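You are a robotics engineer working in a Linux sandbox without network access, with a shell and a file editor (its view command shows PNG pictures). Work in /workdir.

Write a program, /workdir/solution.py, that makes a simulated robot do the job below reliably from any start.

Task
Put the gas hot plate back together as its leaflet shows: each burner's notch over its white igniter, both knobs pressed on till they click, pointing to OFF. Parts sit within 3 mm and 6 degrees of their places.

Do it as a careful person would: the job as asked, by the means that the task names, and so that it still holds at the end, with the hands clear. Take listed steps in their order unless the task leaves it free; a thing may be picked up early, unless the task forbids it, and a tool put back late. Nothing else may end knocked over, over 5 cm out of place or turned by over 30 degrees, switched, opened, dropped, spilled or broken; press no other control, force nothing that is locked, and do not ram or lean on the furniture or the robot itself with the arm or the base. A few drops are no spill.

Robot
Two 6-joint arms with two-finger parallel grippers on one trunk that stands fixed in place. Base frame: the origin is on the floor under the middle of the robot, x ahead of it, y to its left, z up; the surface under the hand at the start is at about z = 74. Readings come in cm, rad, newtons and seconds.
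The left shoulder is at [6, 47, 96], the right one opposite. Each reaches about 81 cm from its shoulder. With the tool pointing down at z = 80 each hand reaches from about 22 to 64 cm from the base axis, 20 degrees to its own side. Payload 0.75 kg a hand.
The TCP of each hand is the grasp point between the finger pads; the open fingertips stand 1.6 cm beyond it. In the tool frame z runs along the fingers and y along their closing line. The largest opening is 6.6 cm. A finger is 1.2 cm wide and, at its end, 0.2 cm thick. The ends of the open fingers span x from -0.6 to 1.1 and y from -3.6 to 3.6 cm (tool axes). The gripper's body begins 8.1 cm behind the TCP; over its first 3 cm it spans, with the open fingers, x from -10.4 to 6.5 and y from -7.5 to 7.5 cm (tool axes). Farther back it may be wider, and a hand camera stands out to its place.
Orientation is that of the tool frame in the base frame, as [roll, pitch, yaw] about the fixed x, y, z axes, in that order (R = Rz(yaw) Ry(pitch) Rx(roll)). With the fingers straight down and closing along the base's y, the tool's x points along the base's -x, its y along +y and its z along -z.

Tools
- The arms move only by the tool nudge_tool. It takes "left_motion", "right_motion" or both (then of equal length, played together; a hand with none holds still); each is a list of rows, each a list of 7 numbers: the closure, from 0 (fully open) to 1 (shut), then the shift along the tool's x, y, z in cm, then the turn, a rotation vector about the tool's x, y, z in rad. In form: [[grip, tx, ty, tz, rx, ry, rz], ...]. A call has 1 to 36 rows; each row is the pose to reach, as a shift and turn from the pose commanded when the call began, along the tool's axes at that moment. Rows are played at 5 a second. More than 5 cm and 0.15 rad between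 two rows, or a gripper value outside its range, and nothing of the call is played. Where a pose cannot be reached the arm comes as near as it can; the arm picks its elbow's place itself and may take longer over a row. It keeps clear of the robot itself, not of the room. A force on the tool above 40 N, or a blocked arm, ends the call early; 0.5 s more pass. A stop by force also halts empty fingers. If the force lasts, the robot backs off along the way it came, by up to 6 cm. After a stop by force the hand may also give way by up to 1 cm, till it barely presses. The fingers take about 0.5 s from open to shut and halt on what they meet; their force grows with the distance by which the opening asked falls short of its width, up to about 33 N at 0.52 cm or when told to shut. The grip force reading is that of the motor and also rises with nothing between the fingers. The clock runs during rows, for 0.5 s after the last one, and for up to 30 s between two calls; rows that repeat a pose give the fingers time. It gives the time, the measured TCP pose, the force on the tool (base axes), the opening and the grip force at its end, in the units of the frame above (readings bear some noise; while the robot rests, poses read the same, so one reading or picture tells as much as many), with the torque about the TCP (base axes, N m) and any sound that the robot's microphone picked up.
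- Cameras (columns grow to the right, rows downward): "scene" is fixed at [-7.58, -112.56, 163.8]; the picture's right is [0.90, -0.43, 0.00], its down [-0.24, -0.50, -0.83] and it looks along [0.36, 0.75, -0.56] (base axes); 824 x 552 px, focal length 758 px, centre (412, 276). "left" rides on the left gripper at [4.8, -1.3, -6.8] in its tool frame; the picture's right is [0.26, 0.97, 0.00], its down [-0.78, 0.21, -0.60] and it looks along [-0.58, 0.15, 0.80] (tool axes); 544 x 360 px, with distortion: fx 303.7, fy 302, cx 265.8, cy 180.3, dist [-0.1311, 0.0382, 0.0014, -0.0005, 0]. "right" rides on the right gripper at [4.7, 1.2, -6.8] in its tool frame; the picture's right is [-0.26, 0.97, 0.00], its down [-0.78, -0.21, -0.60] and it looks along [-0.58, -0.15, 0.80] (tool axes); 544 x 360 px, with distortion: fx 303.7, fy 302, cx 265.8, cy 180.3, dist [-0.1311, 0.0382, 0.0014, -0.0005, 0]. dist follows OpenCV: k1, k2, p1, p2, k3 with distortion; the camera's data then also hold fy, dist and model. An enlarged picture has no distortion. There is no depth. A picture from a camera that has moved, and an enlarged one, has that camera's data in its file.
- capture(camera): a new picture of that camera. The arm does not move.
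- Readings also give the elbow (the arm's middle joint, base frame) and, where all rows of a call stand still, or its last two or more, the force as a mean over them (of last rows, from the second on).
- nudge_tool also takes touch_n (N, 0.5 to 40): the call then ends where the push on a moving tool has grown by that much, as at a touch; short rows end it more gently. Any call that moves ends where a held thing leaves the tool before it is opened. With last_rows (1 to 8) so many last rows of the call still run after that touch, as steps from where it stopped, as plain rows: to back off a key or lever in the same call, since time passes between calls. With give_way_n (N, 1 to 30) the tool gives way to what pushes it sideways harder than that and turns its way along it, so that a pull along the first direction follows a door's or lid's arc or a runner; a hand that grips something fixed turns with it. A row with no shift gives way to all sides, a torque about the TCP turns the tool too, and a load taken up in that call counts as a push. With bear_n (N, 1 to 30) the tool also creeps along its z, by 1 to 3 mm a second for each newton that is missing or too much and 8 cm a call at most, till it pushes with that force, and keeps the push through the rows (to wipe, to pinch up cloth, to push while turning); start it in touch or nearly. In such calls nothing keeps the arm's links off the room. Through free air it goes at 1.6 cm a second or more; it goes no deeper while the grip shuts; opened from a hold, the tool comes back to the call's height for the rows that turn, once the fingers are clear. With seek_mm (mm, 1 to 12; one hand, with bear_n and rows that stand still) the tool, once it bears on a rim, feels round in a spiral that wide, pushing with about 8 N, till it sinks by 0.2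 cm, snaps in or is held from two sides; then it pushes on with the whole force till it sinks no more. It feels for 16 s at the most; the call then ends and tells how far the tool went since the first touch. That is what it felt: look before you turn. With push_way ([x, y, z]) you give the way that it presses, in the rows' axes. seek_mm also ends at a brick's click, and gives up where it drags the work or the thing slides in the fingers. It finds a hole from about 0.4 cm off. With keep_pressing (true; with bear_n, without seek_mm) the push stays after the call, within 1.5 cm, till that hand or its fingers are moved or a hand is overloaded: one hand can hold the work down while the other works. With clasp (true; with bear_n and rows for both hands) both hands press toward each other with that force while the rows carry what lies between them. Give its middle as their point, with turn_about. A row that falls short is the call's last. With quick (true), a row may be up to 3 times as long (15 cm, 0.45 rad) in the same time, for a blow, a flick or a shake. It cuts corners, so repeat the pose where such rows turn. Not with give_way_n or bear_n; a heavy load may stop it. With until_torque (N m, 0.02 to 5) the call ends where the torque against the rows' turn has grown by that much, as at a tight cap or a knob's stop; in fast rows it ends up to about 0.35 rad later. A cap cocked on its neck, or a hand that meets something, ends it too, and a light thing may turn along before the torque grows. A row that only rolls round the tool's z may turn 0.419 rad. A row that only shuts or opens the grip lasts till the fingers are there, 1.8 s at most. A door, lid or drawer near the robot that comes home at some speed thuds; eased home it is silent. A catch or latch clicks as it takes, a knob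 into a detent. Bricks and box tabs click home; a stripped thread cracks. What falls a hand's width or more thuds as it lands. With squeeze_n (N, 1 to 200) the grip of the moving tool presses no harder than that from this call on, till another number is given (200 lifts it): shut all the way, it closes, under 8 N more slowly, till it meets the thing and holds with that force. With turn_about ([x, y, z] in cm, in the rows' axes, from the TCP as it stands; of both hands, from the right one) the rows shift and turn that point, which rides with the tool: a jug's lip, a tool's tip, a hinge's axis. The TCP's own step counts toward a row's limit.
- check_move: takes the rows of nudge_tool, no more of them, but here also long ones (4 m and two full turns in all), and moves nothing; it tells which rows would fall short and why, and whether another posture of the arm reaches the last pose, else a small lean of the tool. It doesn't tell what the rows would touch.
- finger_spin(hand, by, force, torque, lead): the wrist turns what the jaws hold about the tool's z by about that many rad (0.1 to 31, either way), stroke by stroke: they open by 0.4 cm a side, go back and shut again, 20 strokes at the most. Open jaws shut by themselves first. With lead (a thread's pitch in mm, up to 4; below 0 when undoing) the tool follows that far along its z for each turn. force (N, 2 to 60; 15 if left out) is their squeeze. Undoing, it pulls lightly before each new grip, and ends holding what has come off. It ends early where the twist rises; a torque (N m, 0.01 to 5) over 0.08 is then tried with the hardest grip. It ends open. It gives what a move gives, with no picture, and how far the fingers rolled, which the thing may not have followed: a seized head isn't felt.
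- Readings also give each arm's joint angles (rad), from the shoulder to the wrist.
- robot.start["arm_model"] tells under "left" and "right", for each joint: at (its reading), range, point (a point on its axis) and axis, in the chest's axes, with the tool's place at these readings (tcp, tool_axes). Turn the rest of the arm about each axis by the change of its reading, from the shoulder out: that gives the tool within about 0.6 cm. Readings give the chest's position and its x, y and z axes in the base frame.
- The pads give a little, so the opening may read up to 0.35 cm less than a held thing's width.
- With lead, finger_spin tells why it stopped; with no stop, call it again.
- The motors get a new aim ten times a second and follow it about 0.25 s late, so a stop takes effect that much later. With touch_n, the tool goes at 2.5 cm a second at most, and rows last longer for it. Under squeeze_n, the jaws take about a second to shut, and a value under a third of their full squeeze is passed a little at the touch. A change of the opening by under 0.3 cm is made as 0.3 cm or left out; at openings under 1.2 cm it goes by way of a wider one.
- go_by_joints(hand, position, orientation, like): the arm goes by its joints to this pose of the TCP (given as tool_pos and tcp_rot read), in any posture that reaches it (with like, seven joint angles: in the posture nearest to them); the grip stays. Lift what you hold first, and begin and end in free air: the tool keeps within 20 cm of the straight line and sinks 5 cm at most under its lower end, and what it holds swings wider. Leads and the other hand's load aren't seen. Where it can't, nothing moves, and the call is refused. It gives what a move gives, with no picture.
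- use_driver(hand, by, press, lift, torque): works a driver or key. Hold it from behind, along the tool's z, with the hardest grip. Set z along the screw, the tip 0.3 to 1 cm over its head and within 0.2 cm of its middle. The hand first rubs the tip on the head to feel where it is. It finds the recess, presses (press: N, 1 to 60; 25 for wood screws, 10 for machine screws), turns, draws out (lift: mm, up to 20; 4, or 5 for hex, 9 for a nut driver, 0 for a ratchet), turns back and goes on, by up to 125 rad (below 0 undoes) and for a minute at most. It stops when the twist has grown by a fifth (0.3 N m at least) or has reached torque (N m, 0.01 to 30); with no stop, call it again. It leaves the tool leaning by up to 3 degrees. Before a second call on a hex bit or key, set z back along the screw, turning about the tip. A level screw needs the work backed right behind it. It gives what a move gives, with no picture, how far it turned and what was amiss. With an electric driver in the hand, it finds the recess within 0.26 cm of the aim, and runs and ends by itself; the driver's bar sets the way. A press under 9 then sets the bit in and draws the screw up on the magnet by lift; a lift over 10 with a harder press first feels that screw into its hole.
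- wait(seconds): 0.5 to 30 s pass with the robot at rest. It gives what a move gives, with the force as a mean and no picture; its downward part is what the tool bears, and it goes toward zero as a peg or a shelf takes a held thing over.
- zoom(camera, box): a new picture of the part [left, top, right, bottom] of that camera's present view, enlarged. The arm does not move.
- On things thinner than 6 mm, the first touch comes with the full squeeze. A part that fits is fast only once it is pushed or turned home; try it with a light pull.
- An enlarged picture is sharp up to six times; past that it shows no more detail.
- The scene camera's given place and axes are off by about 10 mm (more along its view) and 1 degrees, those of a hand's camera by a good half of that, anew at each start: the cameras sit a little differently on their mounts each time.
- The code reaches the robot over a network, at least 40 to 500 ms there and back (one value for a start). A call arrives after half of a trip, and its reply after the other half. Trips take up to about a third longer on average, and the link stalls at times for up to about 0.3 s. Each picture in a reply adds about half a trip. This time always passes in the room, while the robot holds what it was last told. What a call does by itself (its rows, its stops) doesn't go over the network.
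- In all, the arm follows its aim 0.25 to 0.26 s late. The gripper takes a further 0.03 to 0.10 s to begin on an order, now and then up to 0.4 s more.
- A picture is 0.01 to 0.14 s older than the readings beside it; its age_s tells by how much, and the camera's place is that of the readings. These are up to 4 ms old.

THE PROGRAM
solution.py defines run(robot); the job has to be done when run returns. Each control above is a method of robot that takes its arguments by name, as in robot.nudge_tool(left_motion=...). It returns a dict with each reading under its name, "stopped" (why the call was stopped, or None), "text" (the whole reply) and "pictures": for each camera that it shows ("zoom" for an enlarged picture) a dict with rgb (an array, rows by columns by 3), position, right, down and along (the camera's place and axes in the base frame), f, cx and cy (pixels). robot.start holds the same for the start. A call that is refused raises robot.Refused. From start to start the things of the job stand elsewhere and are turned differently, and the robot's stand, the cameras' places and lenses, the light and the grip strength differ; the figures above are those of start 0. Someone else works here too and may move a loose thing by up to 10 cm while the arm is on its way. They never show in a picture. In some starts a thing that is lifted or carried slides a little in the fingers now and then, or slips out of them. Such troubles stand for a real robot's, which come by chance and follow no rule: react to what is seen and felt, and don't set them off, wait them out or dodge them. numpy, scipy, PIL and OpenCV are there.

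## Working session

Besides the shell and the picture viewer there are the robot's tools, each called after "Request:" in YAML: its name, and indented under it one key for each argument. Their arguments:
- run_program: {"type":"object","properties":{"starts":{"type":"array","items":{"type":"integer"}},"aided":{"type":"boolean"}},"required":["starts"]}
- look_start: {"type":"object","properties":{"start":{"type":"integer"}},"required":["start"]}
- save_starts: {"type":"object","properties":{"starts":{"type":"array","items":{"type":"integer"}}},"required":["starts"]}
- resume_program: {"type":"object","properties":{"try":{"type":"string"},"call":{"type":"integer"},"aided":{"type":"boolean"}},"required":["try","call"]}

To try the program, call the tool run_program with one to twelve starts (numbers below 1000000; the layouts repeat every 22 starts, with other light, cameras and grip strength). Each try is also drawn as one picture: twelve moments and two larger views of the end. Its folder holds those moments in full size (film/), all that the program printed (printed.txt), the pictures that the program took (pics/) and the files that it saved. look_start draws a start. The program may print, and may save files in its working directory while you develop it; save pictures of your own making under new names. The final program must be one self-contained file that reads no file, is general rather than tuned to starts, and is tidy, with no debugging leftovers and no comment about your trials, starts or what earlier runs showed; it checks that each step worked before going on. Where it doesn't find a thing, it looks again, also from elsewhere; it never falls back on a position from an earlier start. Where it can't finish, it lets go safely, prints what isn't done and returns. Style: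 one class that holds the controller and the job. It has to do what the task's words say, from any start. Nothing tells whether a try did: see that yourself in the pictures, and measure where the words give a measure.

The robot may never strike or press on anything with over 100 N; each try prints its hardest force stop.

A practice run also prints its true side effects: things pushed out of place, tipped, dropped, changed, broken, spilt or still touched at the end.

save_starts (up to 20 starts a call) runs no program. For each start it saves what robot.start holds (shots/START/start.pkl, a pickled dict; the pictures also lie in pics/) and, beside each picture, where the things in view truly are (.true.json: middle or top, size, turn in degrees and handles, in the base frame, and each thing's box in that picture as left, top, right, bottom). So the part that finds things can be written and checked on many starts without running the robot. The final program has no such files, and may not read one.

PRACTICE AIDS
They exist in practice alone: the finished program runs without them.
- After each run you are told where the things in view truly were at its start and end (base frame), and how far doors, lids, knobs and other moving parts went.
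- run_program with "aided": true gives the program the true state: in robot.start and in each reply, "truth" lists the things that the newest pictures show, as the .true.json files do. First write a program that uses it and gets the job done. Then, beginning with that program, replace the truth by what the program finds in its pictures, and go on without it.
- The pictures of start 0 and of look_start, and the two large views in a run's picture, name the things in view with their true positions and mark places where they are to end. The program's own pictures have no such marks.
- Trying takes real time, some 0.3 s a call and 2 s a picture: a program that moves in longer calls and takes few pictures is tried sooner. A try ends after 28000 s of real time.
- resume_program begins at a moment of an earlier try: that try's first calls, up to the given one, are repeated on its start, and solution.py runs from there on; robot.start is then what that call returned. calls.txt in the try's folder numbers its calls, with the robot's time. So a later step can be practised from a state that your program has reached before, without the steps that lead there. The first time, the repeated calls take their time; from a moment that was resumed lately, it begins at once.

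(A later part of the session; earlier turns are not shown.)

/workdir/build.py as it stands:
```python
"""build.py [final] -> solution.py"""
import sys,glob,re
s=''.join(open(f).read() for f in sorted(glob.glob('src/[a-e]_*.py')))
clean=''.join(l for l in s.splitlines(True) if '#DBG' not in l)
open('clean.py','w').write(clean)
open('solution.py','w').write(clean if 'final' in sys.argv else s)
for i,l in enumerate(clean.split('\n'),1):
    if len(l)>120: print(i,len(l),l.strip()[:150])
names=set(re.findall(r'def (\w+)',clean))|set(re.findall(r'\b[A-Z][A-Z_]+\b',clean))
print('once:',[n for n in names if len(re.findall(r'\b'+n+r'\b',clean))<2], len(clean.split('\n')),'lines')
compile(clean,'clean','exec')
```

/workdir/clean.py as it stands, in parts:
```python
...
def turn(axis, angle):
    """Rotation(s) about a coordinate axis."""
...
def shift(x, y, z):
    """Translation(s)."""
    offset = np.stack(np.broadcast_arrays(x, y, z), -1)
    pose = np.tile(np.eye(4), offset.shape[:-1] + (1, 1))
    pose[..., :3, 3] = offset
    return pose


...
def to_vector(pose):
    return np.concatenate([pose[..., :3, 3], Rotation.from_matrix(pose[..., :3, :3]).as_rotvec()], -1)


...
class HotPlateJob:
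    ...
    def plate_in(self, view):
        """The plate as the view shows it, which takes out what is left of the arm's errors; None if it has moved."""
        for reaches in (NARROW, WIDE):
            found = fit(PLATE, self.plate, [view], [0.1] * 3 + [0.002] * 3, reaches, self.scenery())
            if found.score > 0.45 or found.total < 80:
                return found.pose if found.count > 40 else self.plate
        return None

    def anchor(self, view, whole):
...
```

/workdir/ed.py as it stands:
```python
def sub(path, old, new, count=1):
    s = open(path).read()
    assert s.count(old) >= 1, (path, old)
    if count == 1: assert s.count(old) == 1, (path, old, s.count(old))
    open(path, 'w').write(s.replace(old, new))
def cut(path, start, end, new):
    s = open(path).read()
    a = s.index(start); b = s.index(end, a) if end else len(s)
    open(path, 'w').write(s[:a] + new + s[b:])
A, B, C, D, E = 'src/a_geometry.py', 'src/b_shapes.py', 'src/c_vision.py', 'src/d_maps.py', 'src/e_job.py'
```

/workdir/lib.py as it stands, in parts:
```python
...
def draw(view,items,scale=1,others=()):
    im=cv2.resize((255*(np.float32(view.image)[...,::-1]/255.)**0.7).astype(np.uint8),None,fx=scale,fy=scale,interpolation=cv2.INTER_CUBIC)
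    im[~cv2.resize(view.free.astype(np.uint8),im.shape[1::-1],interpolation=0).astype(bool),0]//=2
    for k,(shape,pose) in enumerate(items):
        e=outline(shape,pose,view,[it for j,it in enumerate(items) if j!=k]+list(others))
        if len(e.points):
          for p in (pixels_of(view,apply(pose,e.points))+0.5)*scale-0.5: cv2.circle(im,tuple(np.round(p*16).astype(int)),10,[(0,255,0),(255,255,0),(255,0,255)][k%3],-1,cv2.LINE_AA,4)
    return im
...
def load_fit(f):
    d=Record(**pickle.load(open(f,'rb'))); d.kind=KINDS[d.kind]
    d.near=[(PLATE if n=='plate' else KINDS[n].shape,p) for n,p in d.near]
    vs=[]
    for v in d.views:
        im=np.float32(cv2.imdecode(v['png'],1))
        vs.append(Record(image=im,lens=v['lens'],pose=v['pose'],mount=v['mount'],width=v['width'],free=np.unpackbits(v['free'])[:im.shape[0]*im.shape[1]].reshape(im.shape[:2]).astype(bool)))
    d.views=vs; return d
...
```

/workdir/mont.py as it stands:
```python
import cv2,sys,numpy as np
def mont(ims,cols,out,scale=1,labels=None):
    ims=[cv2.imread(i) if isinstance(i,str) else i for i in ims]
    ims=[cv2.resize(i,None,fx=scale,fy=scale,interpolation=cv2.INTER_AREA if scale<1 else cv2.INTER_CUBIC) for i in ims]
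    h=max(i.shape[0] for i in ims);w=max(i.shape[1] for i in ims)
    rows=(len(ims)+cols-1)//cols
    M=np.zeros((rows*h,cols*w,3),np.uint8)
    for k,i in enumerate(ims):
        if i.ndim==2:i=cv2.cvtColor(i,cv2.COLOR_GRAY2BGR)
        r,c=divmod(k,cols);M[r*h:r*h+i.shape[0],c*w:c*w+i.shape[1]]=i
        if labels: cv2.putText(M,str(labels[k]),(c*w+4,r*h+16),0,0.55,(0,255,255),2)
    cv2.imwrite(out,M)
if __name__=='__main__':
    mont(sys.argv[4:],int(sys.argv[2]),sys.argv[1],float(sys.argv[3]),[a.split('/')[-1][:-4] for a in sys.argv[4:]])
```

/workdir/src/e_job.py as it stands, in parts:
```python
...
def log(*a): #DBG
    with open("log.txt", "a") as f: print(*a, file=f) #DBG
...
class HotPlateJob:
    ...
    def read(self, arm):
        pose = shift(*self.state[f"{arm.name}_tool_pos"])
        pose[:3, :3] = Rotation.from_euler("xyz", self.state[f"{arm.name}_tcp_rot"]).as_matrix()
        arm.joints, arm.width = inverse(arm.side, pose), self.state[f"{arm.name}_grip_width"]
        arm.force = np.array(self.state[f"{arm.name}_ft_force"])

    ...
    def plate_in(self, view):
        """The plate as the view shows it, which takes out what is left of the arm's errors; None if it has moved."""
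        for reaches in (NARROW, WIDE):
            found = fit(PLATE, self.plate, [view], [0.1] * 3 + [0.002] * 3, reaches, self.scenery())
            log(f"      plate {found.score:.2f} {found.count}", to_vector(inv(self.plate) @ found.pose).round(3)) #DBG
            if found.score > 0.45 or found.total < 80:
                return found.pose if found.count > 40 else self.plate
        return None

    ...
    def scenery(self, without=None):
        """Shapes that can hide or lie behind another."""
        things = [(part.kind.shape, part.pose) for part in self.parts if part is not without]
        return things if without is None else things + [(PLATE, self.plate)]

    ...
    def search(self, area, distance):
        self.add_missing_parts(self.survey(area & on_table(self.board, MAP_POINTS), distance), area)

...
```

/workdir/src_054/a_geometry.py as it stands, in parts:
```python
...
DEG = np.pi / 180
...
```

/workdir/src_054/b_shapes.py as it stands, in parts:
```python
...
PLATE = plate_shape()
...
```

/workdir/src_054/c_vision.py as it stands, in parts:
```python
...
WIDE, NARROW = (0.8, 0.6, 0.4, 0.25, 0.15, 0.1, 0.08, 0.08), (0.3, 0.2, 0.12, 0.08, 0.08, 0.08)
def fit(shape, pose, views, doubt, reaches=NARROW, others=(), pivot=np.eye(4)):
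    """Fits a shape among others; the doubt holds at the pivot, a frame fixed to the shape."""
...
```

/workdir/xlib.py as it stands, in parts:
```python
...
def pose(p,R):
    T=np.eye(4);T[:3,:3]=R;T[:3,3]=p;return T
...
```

```bash
cd /workdir && cat src/c_vision.py
```

```text
# ---------------------------------------------------------------- pictures

def project(lens, points):
    """Pixels of points given in the camera's frame."""
    x, y = np.moveaxis(points[..., :2] / np.maximum(points[..., 2:], 0.1), -1, 0)
    k1, k2, p1, p2, _ = lens.distortion
    r2 = np.minimum(x * x + y * y, 3)
    radial = 1 + k1 * r2 + k2 * r2 * r2
    return np.stack([x * radial + 2 * p1 * x * y + p2 * (r2 + 2 * x * x),
                     y * radial + p1 * (r2 + 2 * y * y) + 2 * p2 * x * y], -1) * lens.focal + lens.centre


def rays_through(lens, pixels):
    """Directions of pixels, in the camera's frame."""
    flat = ((pixels - lens.centre) / lens.focal).reshape(-1, 1, 2)
    flat = cv2.undistortPoints(flat, np.eye(3), lens.distortion)[:, 0]
    return np.c_[flat, np.ones(len(flat))]


def sample(image, pixels):
    pixels = pixels.astype(np.float32)
    return cv2.remap(image, pixels[..., 0], pixels[..., 1], cv2.INTER_LINEAR, borderMode=cv2.BORDER_REPLICATE)


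def pixels_of(view, points):
    return project(view.lens, apply(inv(view.pose), points))


def in_sight(view, points):
    """Whether points fall into the picture and not onto the robot's own fingers."""
    local = apply(inv(view.pose), points)
    column, row = np.moveaxis(np.round(project(view.lens, local)).astype(int), -1, 0)
    rows, columns = view.free.shape
    return view.free[np.clip(row, 0, rows - 1), np.clip(column, 0, columns - 1)] & (local[..., Z] > 2)


def free_of_fingers(size, lens, mount, opening):
    """Mask of the pixels that the fingers leave free, without the picture's border."""
    mask = np.pad(np.zeros((size[0] - 2, size[1] - 2), np.uint8), 1, constant_values=1)
    window = np.float32([[-1.2, -0.8], [1.2, -0.8], [1.2, 0.8], [-1.2, 0.8]])
    for sign in (1, -1):
        root = np.c_[tuple(grid([-2, 2.3], sign * (opening / 2 + np.array([1.1, 8])), [-3.4, -5.5]))]
        for points in (finger_points(opening, sign, [0, 7]), root):
            points = apply(inv(mount), points)
            hull = cv2.convexHull(np.float32(points[:, :2] / np.maximum(points[:, 2:], 0.2)))
            area, corners = cv2.intersectConvexConvex(hull, window)
            if area > 0:
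                border = np.linspace(corners[:, 0], np.roll(corners[:, 0], -1, 0), 12, axis=1).reshape(-1, 2)
                cv2.fillPoly(mask, [np.int32(np.round(project(lens, np.c_[border, np.ones(len(border))])))], 1)
    return cv2.dilate(mask, np.ones((9, 9), np.uint8)) == 0


def outline(shape, pose, view, others):
    """The shape's edge points that show in the view, with their normals and colour contrasts."""
    eye = (inv(pose) @ view.pose)[:3, 3]
    x, y, _, radius, low, high, _, _, rounding = shape.tubes[shape.tubes[:, 5] - shape.tubes[:, 4] > 0.3].T
    bearing = np.arctan2(eye[Y] - y, eye[X] - x)
    spread = np.arccos(np.minimum(radius / np.hypot(eye[X] - x, eye[Y] - y), 1))
    flanks = [np.c_[x + radius * np.cos(angle), y + radius * np.sin(angle), low + (high - low) * share,
                    np.tile([0, 0, 1], (len(x), 1)), rounding]
              for angle in (bearing + spread, bearing - spread) for share in (0.2, 0.4, 0.6, 0.8)]
    edges = np.vstack([shape.edges, *flanks])
    edges = edges[in_sight(view, apply(pose, edges[:, :3]))]
    points, normals = edges[:, :3], unit(np.cross(edges[:, 3:6], edges[:, :3] - eye))
    rays = np.vstack([points + 0.02 * normals, points - 0.02 * normals]) - eye
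    depth, material = cast(shape, eye, rays)
    for other, other_pose in others:
        other_depth, other_material = cast(other.hull, (inv(other_pose) @ view.pose)[:3, 3],
                                           rays @ (inv(other_pose) @ pose)[:3, :3].T)
        depth, material = np.minimum(depth, other_depth), np.where(other_depth < depth, other_material, material)
    depth, material = depth.reshape(2, -1), material.reshape(2, -1)
    mix = CONTRAST[material[0], material[1]]
    seen = mix.any(1) & (np.abs(depth.min(0) - 1) * norm(points - eye, axis=1) < 0.25)
    outward = normals * np.where(depth[0] > depth[1], 1, -1)[:, None]
    points = points + outward * edges[:, 6:]
    rays = (points + 0.02 * outward - eye)[seen]
    seen[seen] = (1 - cast(shape.hull, eye, rays)[0]) * norm(rays, axis=1) < 0.25 + 1.5 * edges[seen, 6]
    return Record(points=points[seen], normals=normals[seen], mix=mix[seen])


def edge_pixels(lens, pose, edges):
    """For a pose in the camera's frame: the edges' pixels and normals, and their slopes by that pose."""
    points, normals = apply(pose, edges.points), edges.normals @ pose[:3, :3].T
    pixels = project(lens, points)
    across = unit(project(lens, points + 0.01 * np.cross(normals, unit(points))) - pixels)[:, ::-1] * [-1, 1]
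    across *= np.sign(((project(lens, points + 0.01 * normals) - pixels) * across).sum(1))[:, None]
    slopes = np.stack([((project(lens, points + 1e-3 * pose[:3, axis]) - pixels) * across).sum(1) / 1e-3
                       for axis in (X, Y, Z)], 1)
    return pixels, across, np.c_[slopes, np.cross(edges.points, slopes)]


def find_edges(image, pixels, across, mix, reach):
    """Offset and strength of the likeliest edge across each pixel, within the reach."""
    steps = np.arange(-reach - 3, reach + 3.01, 0.5)
    lines = pixels[:, None] + steps[:, None] * across[:, None]
    colours = sum(sample(image, lines + k * across[:, None, ::-1] * [-1, 1]) for k in (-1, 0, 1)) / 3
    rise = 2 * gaussian_filter1d(np.einsum("nsc,nc->ns", colours, mix), 1.4, axis=1, order=1)
    before, here, after, steps = rise[:, 5:-7], rise[:, 6:-6], rise[:, 7:-5], steps[6:-6]
    merit = np.where((here > before) & (here >= after) & (here > 2), np.minimum(here, 25 + 0.2 * here), 0)
    best = np.arange(len(pixels)), (merit * np.exp(-(steps / reach) ** 2)).argmax(1)
    fine = (before - after)[best] / np.minimum((before - 2 * here + after)[best], -1e-6)
    return steps[best[1]] + 0.25 * np.clip(fine, -1, 1), np.where(merit[best] > 0, here[best], 0)


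def fit_edges(edges_in, pose, views, doubt, reaches, roughness=0.0):
    """Moves a pose until its edges lie on those in the views.

    doubt holds the standard deviations of the pose at the outset, reaches the search widths (cm)
    of the rounds. The result's score is the share of the edge points that were found.
    """
    prior, guess = np.diag(1 / np.square(doubt)), pose
    for number, reach in enumerate(reaches):
        if number % 2 == 0:
            outlines = [(view, edges_in(view, pose)) for view in views]
        rows = []
        for view, edges in outlines:
            if len(edges.points):
                local = inv(view.pose) @ pose
                scale = view.lens.focal[0] / np.median(apply(local, edges.points)[:, Z])
                width = np.clip((reach + roughness) * scale, 2, 40)
                pixels, across, slopes = edge_pixels(view.lens, local, edges)
                offset, strength = find_edges(view.image, pixels, across, edges.mix, width)
                rows.append(np.c_[slopes, offset, strength, np.tile([width, scale], (len(offset), 1))])
        if sum(map(len, rows)) < 12:
            return Record(pose=guess, score=0.0, count=0, total=0, certainty=0 * prior)
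        slopes, (offset, strength, width, scale) = np.vstack(rows)[:, :6], np.vstack(rows)[:, 6:].T
        step, home = np.zeros(6), to_vector(inv(pose) @ guess)
        for narrowing in 0.7 ** np.arange(6):
            spread = np.maximum(0.4 * width * narrowing, np.maximum(0.35, (0.015 + 1.5 * roughness) * scale))
            weight = 0.15 * np.minimum(strength / 15, 1) / (spread + (offset - slopes @ step) ** 2 / spread) ** 2
            certainty = (slopes.T * weight) @ slopes
            step = np.linalg.solve(certainty + prior, (slopes.T * weight) @ offset + prior @ home)
        pose = pose @ from_vector(step)
    found = (np.abs(offset - slopes @ step) < np.maximum(0.9, (0.045 + roughness) * scale)) & (strength > 3)
    return Record(pose=pose, score=found.mean(), count=found.sum(), total=len(found), certainty=certainty)


WIDE, NARROW = (0.8, 0.6, 0.4, 0.25, 0.15, 0.1, 0.08, 0.08), (0.3, 0.2, 0.12, 0.08, 0.08, 0.08)


def fit(shape, pose, views, doubt, reaches=NARROW, others=(), pivot=np.eye(4)):
    """Fits a shape among others; the doubt holds at the pivot, a frame fixed to the shape."""
    def edges_in(view, at):
        edges = outline(shape, at @ inv(pivot), view, others)
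        return Record(points=apply(inv(pivot), edges.points), normals=edges.normals @ pivot[:3, :3], mix=edges.mix)

    found = fit_edges(edges_in, pose @ pivot, views, doubt, reaches, shape.roughness)
    found.pose = found.pose @ inv(pivot)
    return found


def slide_onto_edges(shape, pose, view, reach):
    """The pose swung about the camera, by up to reach pixels, to where its outline matches best."""
    edges = outline(shape, pose, view, ())
    if len(edges.points) < 12:
        return pose
    pixels, across, _ = edge_pixels(view.lens, inv(view.pose) @ pose, edges)
    blurred = cv2.GaussianBlur(view.image, (0, 0), 2)
    slopes = np.dstack([cv2.Sobel(blurred, -1, 1, 0), cv2.Sobel(blurred, -1, 0, 1)]) / 8 * view.free[..., None]
    slopes = np.pad(slopes, ((reach + 40,) * 2, (reach + 40,) * 2, (0, 0)))
    some = slice(None, None, len(pixels) // 250 + 1)
    mixes = np.c_[edges.mix * across[:, :1], edges.mix * across[:, 1:]][some]
    middle, span, tries = pixels.mean(0), 2 * reach + 1, []
    for angle in (0, -0.035, 0.035):
        corners = np.round((pixels[some] - middle) @ turn(Z, angle)[:2, :2].T + middle).astype(int) + 40
        match = sum(np.clip(slopes[y:y + span:2, x:x + span:2] @ mix, 0, 5) for (x, y), mix in zip(corners, mixes))
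        row, column = np.unravel_index(match.argmax(), match.shape)
        tries.append((match.max(), angle, 2 * column - reach, 2 * row - reach))
    _, angle, *moved = max(tries)
    old, new = unit(rays_through(view.lens, np.array([middle, middle + moved])))
    swing = from_vector([0, 0, 0, *angle * new]) @ from_vector([0, 0, 0, *np.cross(old, new)])
    return view.pose @ swing @ inv(view.pose) @ pose


def fit_mount(side, lens, image):
    """The camera's pose on the hand, from a picture of its own wide open fingers."""
    mount, lines = MOUNT[side], []
    for sign in (1, -1):
        tip, back = finger_points(FULL_OPENING - 0.017, sign, [0, 1]).reshape(2, 4, 3)
        for start, run, count in ((tip[0], tip[2] - tip[0], 10), (tip[1], 2.6 * (back[1] - tip[1]), 16),
                                  (tip[2], 3.6 * (back[2] - tip[2]), 16), (tip[0], tip[1] - tip[0], 2)):
            points = start + np.linspace(0, 1, count + 2)[1:-1, None] * run
            normals = unit(np.cross(run, points - mount[:3, 3]))
            outward = np.sign(((points - [0.2, sign * (FULL_OPENING / 2 + 0.3), 0]) * normals).sum(1))
            lines.append(np.c_[points, normals * outward[:, None]])
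    lines = np.vstack(lines)
    edges = Record(points=lines[:, :3], normals=lines[:, 3:], mix=np.tile([0.45, 0.35, 0.2], (len(lines), 1)))
    _, across, _ = edge_pixels(lens, inv(mount), edges)
    light = cv2.GaussianBlur(np.log(image @ np.float32(edges.mix[0]) + 10), (0, 0), 2)
    slopes = np.dstack([cv2.Sobel(light, -1, 1, 0), cv2.Sobel(light, -1, 0, 1)]) / 8
    moves = np.c_[tuple(grid(np.linspace(-1.4, 1.4, 36), np.linspace(-1.4, 1.4, 36), np.linspace(-1.8, 1.8, 25)))]
    pixels = project(lens, apply(inv(mount), edges.points) - moves[:, None])
    match = np.clip((sample(slopes, pixels) * across).sum(-1), -0.02, 0.06).sum(1)
    view = Record(image=image, lens=lens, pose=mount @ shift(*moves[match.argmax()]))
    hand = fit_edges(lambda *_: edges, np.eye(4), [view], [0.4] * 3 + [0.007] * 3, (0.2, 0.15, 0.1, 0.06, 0.06))
    return inv(hand.pose) @ view.pose, hand.score


def face_mark(kind, pose, views, span=np.pi):
    """A knob's or burner's pose, turned within the span so that x points at its mark or notch: its last block."""
    angles = np.arange(-span, span, DEG / 2)
    inner, outer, _, half, z = kind.shape.blocks[-1, :5]
    along, across = np.linspace(inner + 0.12, outer - 0.3, 6), np.linspace(-0.7, 0.7, 6) * half
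    lines = [(np.c_[along, np.full(6, sign * half)], [0, sign * 0.06]) for sign in (1, -1)]
    lines.append((np.c_[np.full(6, inner), across], [-0.07, 0]))
    merit, lines_seen = 0, 0
    for line, step in lines:
        points = apply(pose @ turn(Z, angles), np.c_[np.vstack([line + step, line - step]), np.full(12, z)])
        total, seen = 0, 0
        for view in views:
            colours = np.log(sample(view.image, pixels_of(view, points)) + 20)
            visible = in_sight(view, points).reshape(-1, 2, 6, 1).all(1)
            change = (visible * (colours[:, :6] - colours[:, 6:])).sum(1) / np.maximum(visible.sum(1), 2)
            total, seen = total + np.sqrt(norm(change, axis=1)), seen + visible.any((1, 2))
        merit, lines_seen = merit + total / np.maximum(seen, 1), lines_seen + (seen > 0)
    merit = gaussian_filter1d(merit / np.maximum(lines_seen, 2), 2, mode="wrap")
    return pose @ turn(Z, angles[merit.argmax()])


def face_up(kind, pose, views):
    """A cap's or burner's pose, turned over if need be: one of its faces has a step all round, the other is plain."""
    upright, overturned = sorted([pose, pose @ shift(0, 0, 2 * kind.waist) @ turn(X, np.pi)], key=tilt_of)
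    view = max(views, key=lambda view: unit((inv(upright) @ view.pose)[:3, 3])[Z])
    radii = kind.step.radius + np.arange(-0.4, 0.4, 0.02)
    points = apply(upright, ring(1, 0, 48)[:, None] * radii[:, None] + kind.step.z * UP)
    points = points[in_sight(view, points).all(1)]
    if tilt_of(upright) > FALLEN or len(points) < 12:
        return pose
    light = np.log(sample(cv2.GaussianBlur(view.image.mean(2), (0, 0), 1), pixels_of(view, points)) + 15)
    steps = np.abs(gaussian_filter1d(light, 1.5) - gaussian_filter1d(light, 4.5))[:, 6:-6].max(1)
    log("      step", np.percentile(steps, 60).round(3)) #DBG
    return upright if (np.percentile(steps, 60) > 0.04) == kind.step.on_top else overturned
```

```bash
cd /workdir && for d in runs/052_start83 runs/052_start86 runs/053_start95 runs/053_start99 runs/055_start110 runs/055_start120; do echo $d; grep -E "==|  plate |settle|FOLLOW|place|calibrated|lower" $d/log.txt | grep -v "plate view" | grep -B6 FOLLOW | cut -c1-90; done; python - <<'E'
import glob,re,numpy as np
for f in sorted(glob.glob('runs/*/log.txt')):
    t=open(f).read()
    c=re.findall(r'calibrated \[(.*?)\]',t); 
    if not c: continue
    c=np.array(c[-1].split(),float)
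    for m in re.findall(r'FOLLOWED plate \[(.*?)\]',t):
        d=np.linalg.norm(np.array(m.split(),float)-c)
        if d>0.3: print(f,round(d,2))
E
```

```text
runs/052_start83
   place tip 0 [0.66 0.95 0.96 0.42 0.58 2.48]
      plate 0.91 166 [ 0.038 -0.051  0.019  0.     0.     0.001]
      plate 0.89 84 [ 0.01  -0.008  0.059  0.    -0.     0.001]
      settle 0 miss 0.17 h -0.04 err [ 0.01  0.04 -0.14 -0.58 -0.25  0.87]
      plate 0.32 29 [ 0.075  0.017  0.02  -0.    -0.     0.   ]
      plate 0.32 29 [ 0.076  0.017  0.02  -0.    -0.    -0.   ]
   FOLLOWED plate [54.76  8.61 80.9 ] -0.9809179625489536
runs/052_start86
      plate 0.81 70 [ 0.041  0.046  0.119  0.001 -0.     0.   ]
      settle 0 miss 0.16 h -0.20 err [-0.01 -0.12 -0.01 -0.07 -0.28  0.16]
      plate 0.73 67 [0.048 0.048 0.079 0.001 0.    0.   ]
      settle 1 miss 0.32 h -0.43 err [-0.16 -0.28 -0.09 -0.01 -0.33  0.03]
      plate 0.40 36 [-0.008  0.02  -0.048 -0.     0.     0.   ]
      plate 0.40 36 [-0.008  0.02  -0.048 -0.     0.     0.   ]
   FOLLOWED plate [ 56.04 -11.18  80.84] 0.5159610432252847
runs/053_start95
      lower -0.82 [0.15 0.09 0.79] [-5.3, -0.5, 16.0]
      lower -0.92 [0.19 0.09 0.78] [-12.8, -7.6, 16.3]
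   place tip 0 [ 0.69  0.99  0.81 -0.47  1.   -2.31]
      plate 0.96 113 [-0.13  -0.079  0.03  -0.     0.     0.001]
      plate 0.08 7 [-0.016 -0.011 -0.003 -0.    -0.     0.   ]
      plate 0.07 6 [-0.023 -0.009 -0.007 -0.    -0.     0.   ]
   FOLLOWED plate [54.1  -1.46 80.88] 178.5110362538584
runs/053_start99
   place tip 0 [ 0.78  0.87  1.04 -0.37  0.64 -2.63]
      plate 0.89 232 [ 0.062 -0.037  0.059  0.001 -0.001  0.   ]
      plate 0.95 153 [ 0.061 -0.021  0.095  0.001 -0.     0.001]
      settle 0 miss 0.08 h -0.18 err [-0.14 -0.06 -0.16  0.45 -0.04 -0.6 ]
      plate 0.28 46 [-0.001 -0.011  0.004  0.     0.    -0.   ]
      plate 0.31 52 [ 0.009 -0.011  0.021  0.     0.     0.   ]
   FOLLOWED plate [55.15 -4.7  80.83] 1.2762429720125705
runs/055_start110
      plate 0.82 134 [ 0.051  0.018  0.046 -0.     0.    -0.   ]
      settle 0 miss 0.12 h 0.45 err [ 0.09  0.44  0.15 -0.07 -0.4   0.2 ]
      plate 0.83 123 [ 0.     0.005 -0.008  0.     0.     0.   ]
      settle 1 miss 0.17 h -0.21 err [ 0.06 -0.21 -0.04 -0.03 -0.27  0.05]
      plate 0.39 65 [ 0.064  0.122 -0.022  0.     0.     0.   ]
      plate 0.39 65 [ 0.063  0.122 -0.024  0.     0.     0.   ]
   FOLLOWED plate [55.15 -4.9  80.93] 1.459380140366264
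runs/055_start120
   place tip 0 [0.5  0.75 1.26 0.34 0.92 1.43]
      plate 0.95 162 [ 0.022 -0.033  0.003  0.     0.    -0.   ]
      plate 0.91 147 [0.061 0.038 0.03  0.    0.    0.   ]
      settle 0 miss 0.25 h -0.21 err [-0.04  0.   -0.27  0.13 -0.19  0.07]
      plate 0.42 66 [ 0.084 -0.083  0.054  0.     0.    -0.   ]
      plate 0.42 66 [ 0.084 -0.083  0.054  0.     0.    -0.   ]
   FOLLOWED plate [55.86  2.18 80.96] -0.7103175041431028
```

```bash
cd /workdir && grep -E "fit|  plate |settle|FOLLOW|place" runs/056_start67/log.txt | grep -v "plate view" | grep -B9 FOLLOW | cut -c1-100; cat lib.py | head -60
```

```text
   place tip 0 [ 0.48  0.76  1.22 -0.27  0.93 -1.6 ]
      [fit43] drip pan 1.00 133 n1 [ 64.06 -20.13  86.18] tilt 0.5 yaw -171.0
      plate 0.90 98 [ 0.051  0.068 -0.037  0.    -0.    -0.001]
      [fit44] drip pan 1.00 124 n1 [ 64.21 -20.12  83.99] tilt 0.2 yaw -170.9
      plate 0.90 74 [ 0.036  0.007 -0.032 -0.     0.    -0.   ]
      settle 0 miss 0.11 h 0.14 err [ 0.14  0.    0.31 -0.1  -0.44  0.15]
      [fit45] drip pan 1.00 122 n1 [ 64.1  -19.94  83.92] tilt 0.3 yaw -170.9
      plate 0.41 33 [ 0.115 -0.007 -0.001  0.     0.     0.   ]
      plate 0.41 33 [ 0.115 -0.007 -0.001  0.     0.     0.   ]
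   FOLLOWED plate [ 61.5  -10.49  81.  ] -0.6253409266921568
--
   place tip 6 [ 0.69  1.1   0.72 -0.26  0.51 -2.79]
      [fit62] large burner 0.96 163 n1 [64.41 -1.31 85.82] tilt 5.2 yaw 178.6
      plate 0.96 105 [-0.035 -0.018 -0.004  0.     0.    -0.001]
      [fit63] large burner 0.79 134 n3 [64.39 -1.29 83.32] tilt 5.0 yaw 178.8
      plate 0.89 64 [-0.044 -0.052 -0.043  0.001  0.    -0.001]
      settle 0 miss 0.34 h -0.80 err [ 0.02 -0.43 -0.3   0.65 -0.32 -0.82]
      [fit64] large burner 0.86 145 n3 [64.41 -1.07 84.25] tilt 5.9 yaw 179.8
      plate 0.23 19 [ 0.007 -0.    -0.002 -0.    -0.    -0.   ]
      plate 0.23 19 [ 0.007 -0.    -0.001 -0.    -0.    -0.   ]
   FOLLOWED plate [ 61.45 -10.47  81.  ] -0.6427736362009163
--
   place tip 0 [ 0.82  1.15  0.63 -0.96  0.82 -1.84]
      [fit121] grate 0.88 148 n1 [64.28 -0.69 84.86] tilt 0.6 yaw -0.6
      plate 0.83 111 [-0.009 -0.025  0.006  0.    -0.    -0.001]
      [fit122] grate 0.89 149 n1 [64.43 -0.8  82.78] tilt 0.2 yaw -0.4
      plate 0.61 66 [ 0.071 -0.07   0.101  0.    -0.    -0.001]
      settle 0 miss 0.31 h 0.10 err [ 0.07  0.19  0.08 -0.11 -0.55  0.37]
      [fit123] grate 0.87 143 n1 [64.39 -0.98 82.43] tilt 0.3 yaw -0.7
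      plate 0.22 21 [ 0.06  -0.003 -0.01  -0.     0.    -0.   ]
      plate 0.27 27 [ 0.063 -0.001 -0.006 -0.     0.    -0.   ]
   FOLLOWED plate [ 61.46 -10.46  81.  ] -0.695132440273885
import glob
exec(''.join(open(f).read() for f in sorted(glob.glob('/workdir/src/[a-d]_*.py'))))
import pickle,json,time
from mont import mont
np.set_printoptions(precision=2,suppress=True,linewidth=170)
def mklens(p): return Record(focal=np.array([p['f'],p.get('fy',p['f'])]),centre=np.array([p['cx'],p['cy']])-0.5,distortion=np.array(p.get('dist',np.zeros(5)),float))
def readT(r,h):
    T=shift(*r[h+'_tool_pos']);T[:3,:3]=Rotation.from_euler('xyz',r[h+'_tcp_rot']).as_matrix();return T
def draw(view,items,scale=1,others=()):
    im=cv2.resize((255*(np.float32(view.image)[...,::-1]/255.)**0.7).astype(np.uint8),None,fx=scale,fy=scale,interpolation=cv2.INTER_CUBIC)
    im[~cv2.resize(view.free.astype(np.uint8),im.shape[1::-1],interpolation=0).astype(bool),0]//=2
    for k,(shape,pose) in enumerate(items):
        e=outline(shape,pose,view,[it for j,it in enumerate(items) if j!=k]+list(others))
        if len(e.points):
          for p in (pixels_of(view,apply(pose,e.points))+0.5)*scale-0.5: cv2.circle(im,tuple(np.round(p*16).astype(int)),10,[(0,255,0),(255,255,0),(255,0,255)][k%3],-1,cv2.LINE_AA,4)
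    return im
KINDS={k.name:k for k,_ in STEPS}
def load_fit(f):
    d=Record(**pickle.load(open(f,'rb'))); d.kind=KINDS[d.kind]
    d.near=[(PLATE if n=='plate' else KINDS[n].shape,p) for n,p in d.near]
    vs=[]
    for v in d.views:
        im=np.float32(cv2.imdecode(v['png'],1))
        vs.append(Record(image=im,lens=v['lens'],pose=v['pose'],mount=v['mount'],width=v['width'],free=np.unpackbits(v['free'])[:im.shape[0]*im.shape[1]].reshape(im.shape[:2]).astype(bool)))
    d.views=vs; return d
def load_survey(f):
    d=Record(**pickle.load(open(f,'rb')))
    d.views=[Record(image=(im:=np.float32(cv2.imdecode(v['png'],1))),lens=v['lens'],pose=v['pose'],mount=v['mount'],width=v['width'],free=np.unpackbits(v['free'])[:im.shape[0]*im.shape[1]].reshape(im.shape[:2]).astype(bool)) for v in d.views]
    raw=pickle.load(open(f,'rb'))['views']
    if 'tint' in raw[0] if raw else True:
        for v,r in zip(d.views,raw): v.tint=r['tint']
    else:
        first=d if f.endswith('survey1.pkl') else load_survey(re.sub(r'survey\d+','survey1',f))
        for side in (-1,1):
            vs=[v for v in first.views if np.sign(v.mount[1,3])==side]
            if first is d:
                for v in vs: v.tint=np.zeros(3)
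            t=tint_of(vs,first.plate)
            for v in d.views:
                if np.sign(v.mount[1,3])==side: v.tint=t
    return d
```

```bash
cd /workdir && cat > t_pl.py <<'E'
from lib import *
P=shift(61.42,-10.5,81.0)@turn(Z,-0.72*DEG)
ims=[]
for n in (44,45,63,64,122,123):
    d=load_fit(f'runs/056_start67/fit{n:03d}.pkl'); v=d.views[0]
    near=[t for t in d.near if t[0] is not PLATE]+[(d.kind.shape,d.found.pose)]
    f=fit(PLATE,P,[v],[0.1]*3+[0.002]*3,NARROW,near)
    g=fit(PLATE,P,[v],[0.5]*3+[0.01]*3,WIDE,near)
    print(n,round(f.score,2),f.count,f.total,round(g.score,2),to_vector(inv(P)@g.pose).round(3))
    ims.append(draw(v,[(PLATE,P)],1.2,near))
cv2.imwrite('o.png',np.vstack([np.hstack(ims[i:i+2]) for i in (0,2,4)]))
E
python t_pl.py
```

```text
44 0.9 74 82 0.88 [ 0.05  0.01 -0.05 -0.    0.   -0.  ]
45 0.38 30 80 0.87 [ 0.2  -0.02  0.19  0.   -0.   -0.  ]
63 0.93 67 72 0.92 [ 0.01 -0.04 -0.05  0.   -0.   -0.  ]
64 0.23 19 82 0.99 [ 0.09  0.1   0.26  0.   -0.01  0.  ]
122 0.56 61 109 0.81 [ 0.08 -0.04  0.19 -0.   -0.   -0.  ]
123 0.18 17 92 0.79 [ 0.14 -0.02  0.21 -0.   -0.    0.  ]
```

View /workdir/o.png

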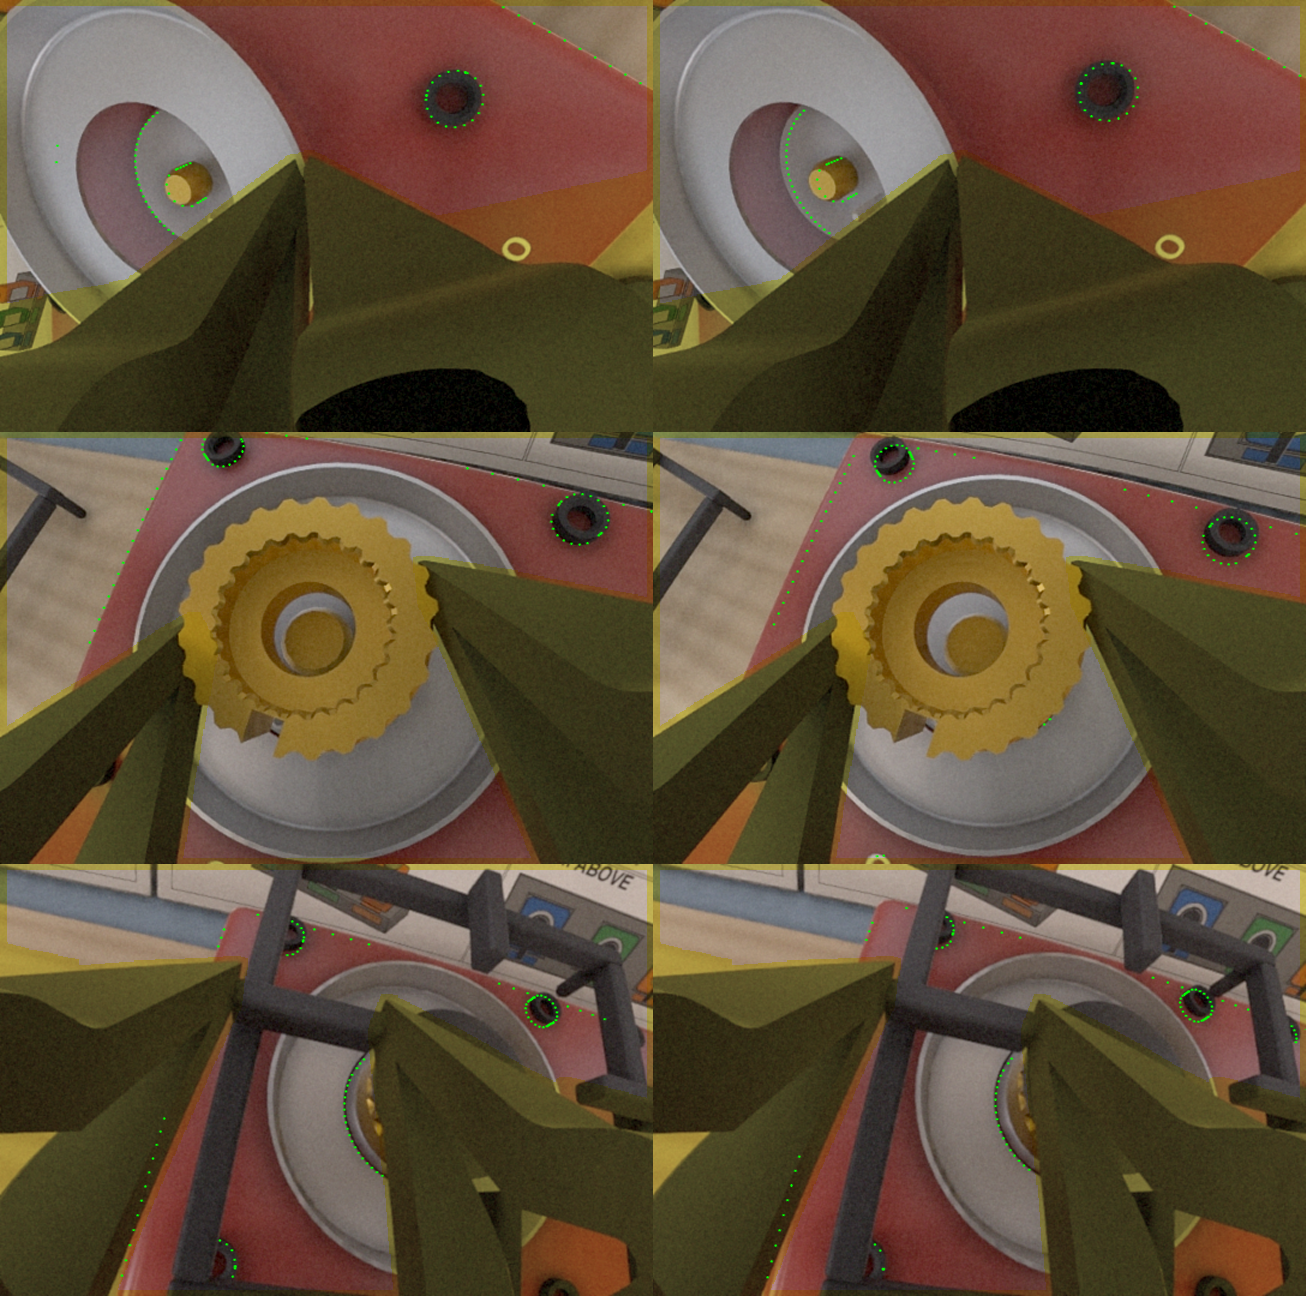

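```bash
cd /workdir && python - <<'E'
from ed import *
sub(E,'''        for reaches in (NARROW, WIDE):
            found = fit(PLATE, self.plate, [view], [0.1] * 3 + [0.002] * 3, reaches, self.scenery())
''','''        for doubt, reaches in ((0.1, NARROW), (0.4, WIDE)):
            found = fit(PLATE, self.plate, [view], [doubt] * 3 + [doubt / 50] * 3, reaches, self.scenery())
''')
E
python build.py; cat > t_pl2.py <<'E'
from lib import *
import random
# how do the two fits score on held views, with the plate right and with the plate truly moved?
rng=np.random.default_rng(0); res=[]
for run in sorted(glob.glob('runs/056_start*')):
    t=open(run+'/log.txt').read()
    m=re.findall(r'calibrated \[(.*?)\] (\S+)',t)[-1]; P=shift(*np.array(m[0].split(),float))@turn(Z,float(m[1])*DEG)
    L=t.split('\n'); ids=[int(re.search(r'fit(\d+)',L[i-2])[1]) for i,l in enumerate(L) if l.startswith('      plate ') and 'held' in L[i-1] and '[fit' in L[i-2]]
    for n in ids[::2]:
        d=load_fit(f'{run}/fit{n:03d}.pkl'); v=d.views[0]
        near=[t for t in d.near if t[0] is not PLATE]+[(d.kind.shape,d.found.pose)]
        a=rng.uniform(0,7); Q=shift(*rng.uniform(2,8)*np.array([np.cos(a),np.sin(a),0]))@P
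        f=fit(PLATE,P,[v],[0.1]*3+[0.002]*3,NARROW,near); g=fit(PLATE,P,[v],[0.4]*3+[0.008]*3,WIDE,near); h=fit(PLATE,Q,[v],[0.4]*3+[0.008]*3,WIDE,near)
        c=d.found.pose[:3,3]; move=lambda F:(F.pose@inv(P)@np.r_[c,1])[:3]-c
        res.append((f.score,f.count,f.total,g.score,h.score,h.total,norm(move(f)[:2]),norm(move(g)[:2]),norm((move(f)-move(g))[:2])))
res=np.array(res); print(len(res)); print(np.percentile(res,[0,5,25,50,75,95,100],axis=0))
print(res[res[:,0]<0.7])
E
python t_pl2.py
```

```text
once: ['__init__', 'INTER_LINEAR', 'OFF', 'MORPH_ELLIPSE', 'BORDER_REPLICATE'] 1779 lines
114
[[  0.05   2.    40.     0.66   0.    14.     0.01   0.01   0.  ]
 [  0.67  39.95  55.85   0.78   0.    27.9    0.02   0.03   0.  ]
 [  0.85  78.25  96.     0.86   0.02  68.25   0.04   0.05   0.01]
 [  0.89 113.5  129.     0.9    0.03 101.     0.07   0.07   0.01]
 [  0.93 155.5  168.     0.94   0.07 140.5    0.09   0.1    0.02]
 [  0.97 207.8  225.35   0.98   0.14 196.25   0.11   0.13   0.06]
 [  0.98 228.   261.     0.99   0.28 408.     0.15   0.2    0.18]]
[[  0.42  56.   133.     0.89   0.11 115.     0.07   0.06   0.07]
 [  0.38  30.    80.     0.87   0.05  85.     0.1    0.16   0.06]
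 [  0.05   2.    43.     0.85   0.08  50.     0.01   0.19   0.18]
 [  0.18  17.    92.     0.78   0.05  60.     0.02   0.12   0.12]
 [  0.69  77.   112.     0.69   0.09 223.     0.04   0.04   0.  ]
 [  0.68  73.   107.     0.68   0.14  14.     0.07   0.08   0.01]
 [  0.66  98.   149.     0.85   0.12  76.     0.13   0.2    0.07]
 [  0.6   24.    40.     0.78   0.    58.     0.07   0.13   0.06]]
```

```bash
cd /workdir && python - <<'E'
from ed import *
sub(E,'''            if found.score > 0.45 or found.total < 80:
                return found.pose if found.count > 40 else self.plate
        return None
''','''            if found.score > 0.6:
                break
        if found.score < 0.45 and found.total >= 80:
            return None
        return found.pose if found.count > 40 else self.plate
''')
E
python build.py; grep -n -A12 "def plate_in" clean.py; rm -rf src_057; cp -r src src_057
```

```text
once: ['MORPH_ELLIPSE', 'INTER_LINEAR', '__init__', 'OFF', 'BORDER_REPLICATE'] 1781 lines
1278:    def plate_in(self, view):
1279-        """The plate as the view shows it, which takes out what is left of the arm's errors; None if it has moved."""
1280-        for doubt, reaches in ((0.1, NARROW), (0.4, WIDE)):
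1281-            found = fit(PLATE, self.plate, [view], [doubt] * 3 + [doubt / 50] * 3, reaches, self.scenery())
1282-            if found.score > 0.6:
1283-                break
1284-        if found.score < 0.45 and found.total >= 80:
1285-            return None
1286-        return found.pose if found.count > 40 else self.plate
1287-
1288-    def anchor(self, view, whole):
1289-        """Corrects a view's pose by the plate, as a whole picture from the same place shows it."""
1290-        plate = self.plate_in(whole)
```

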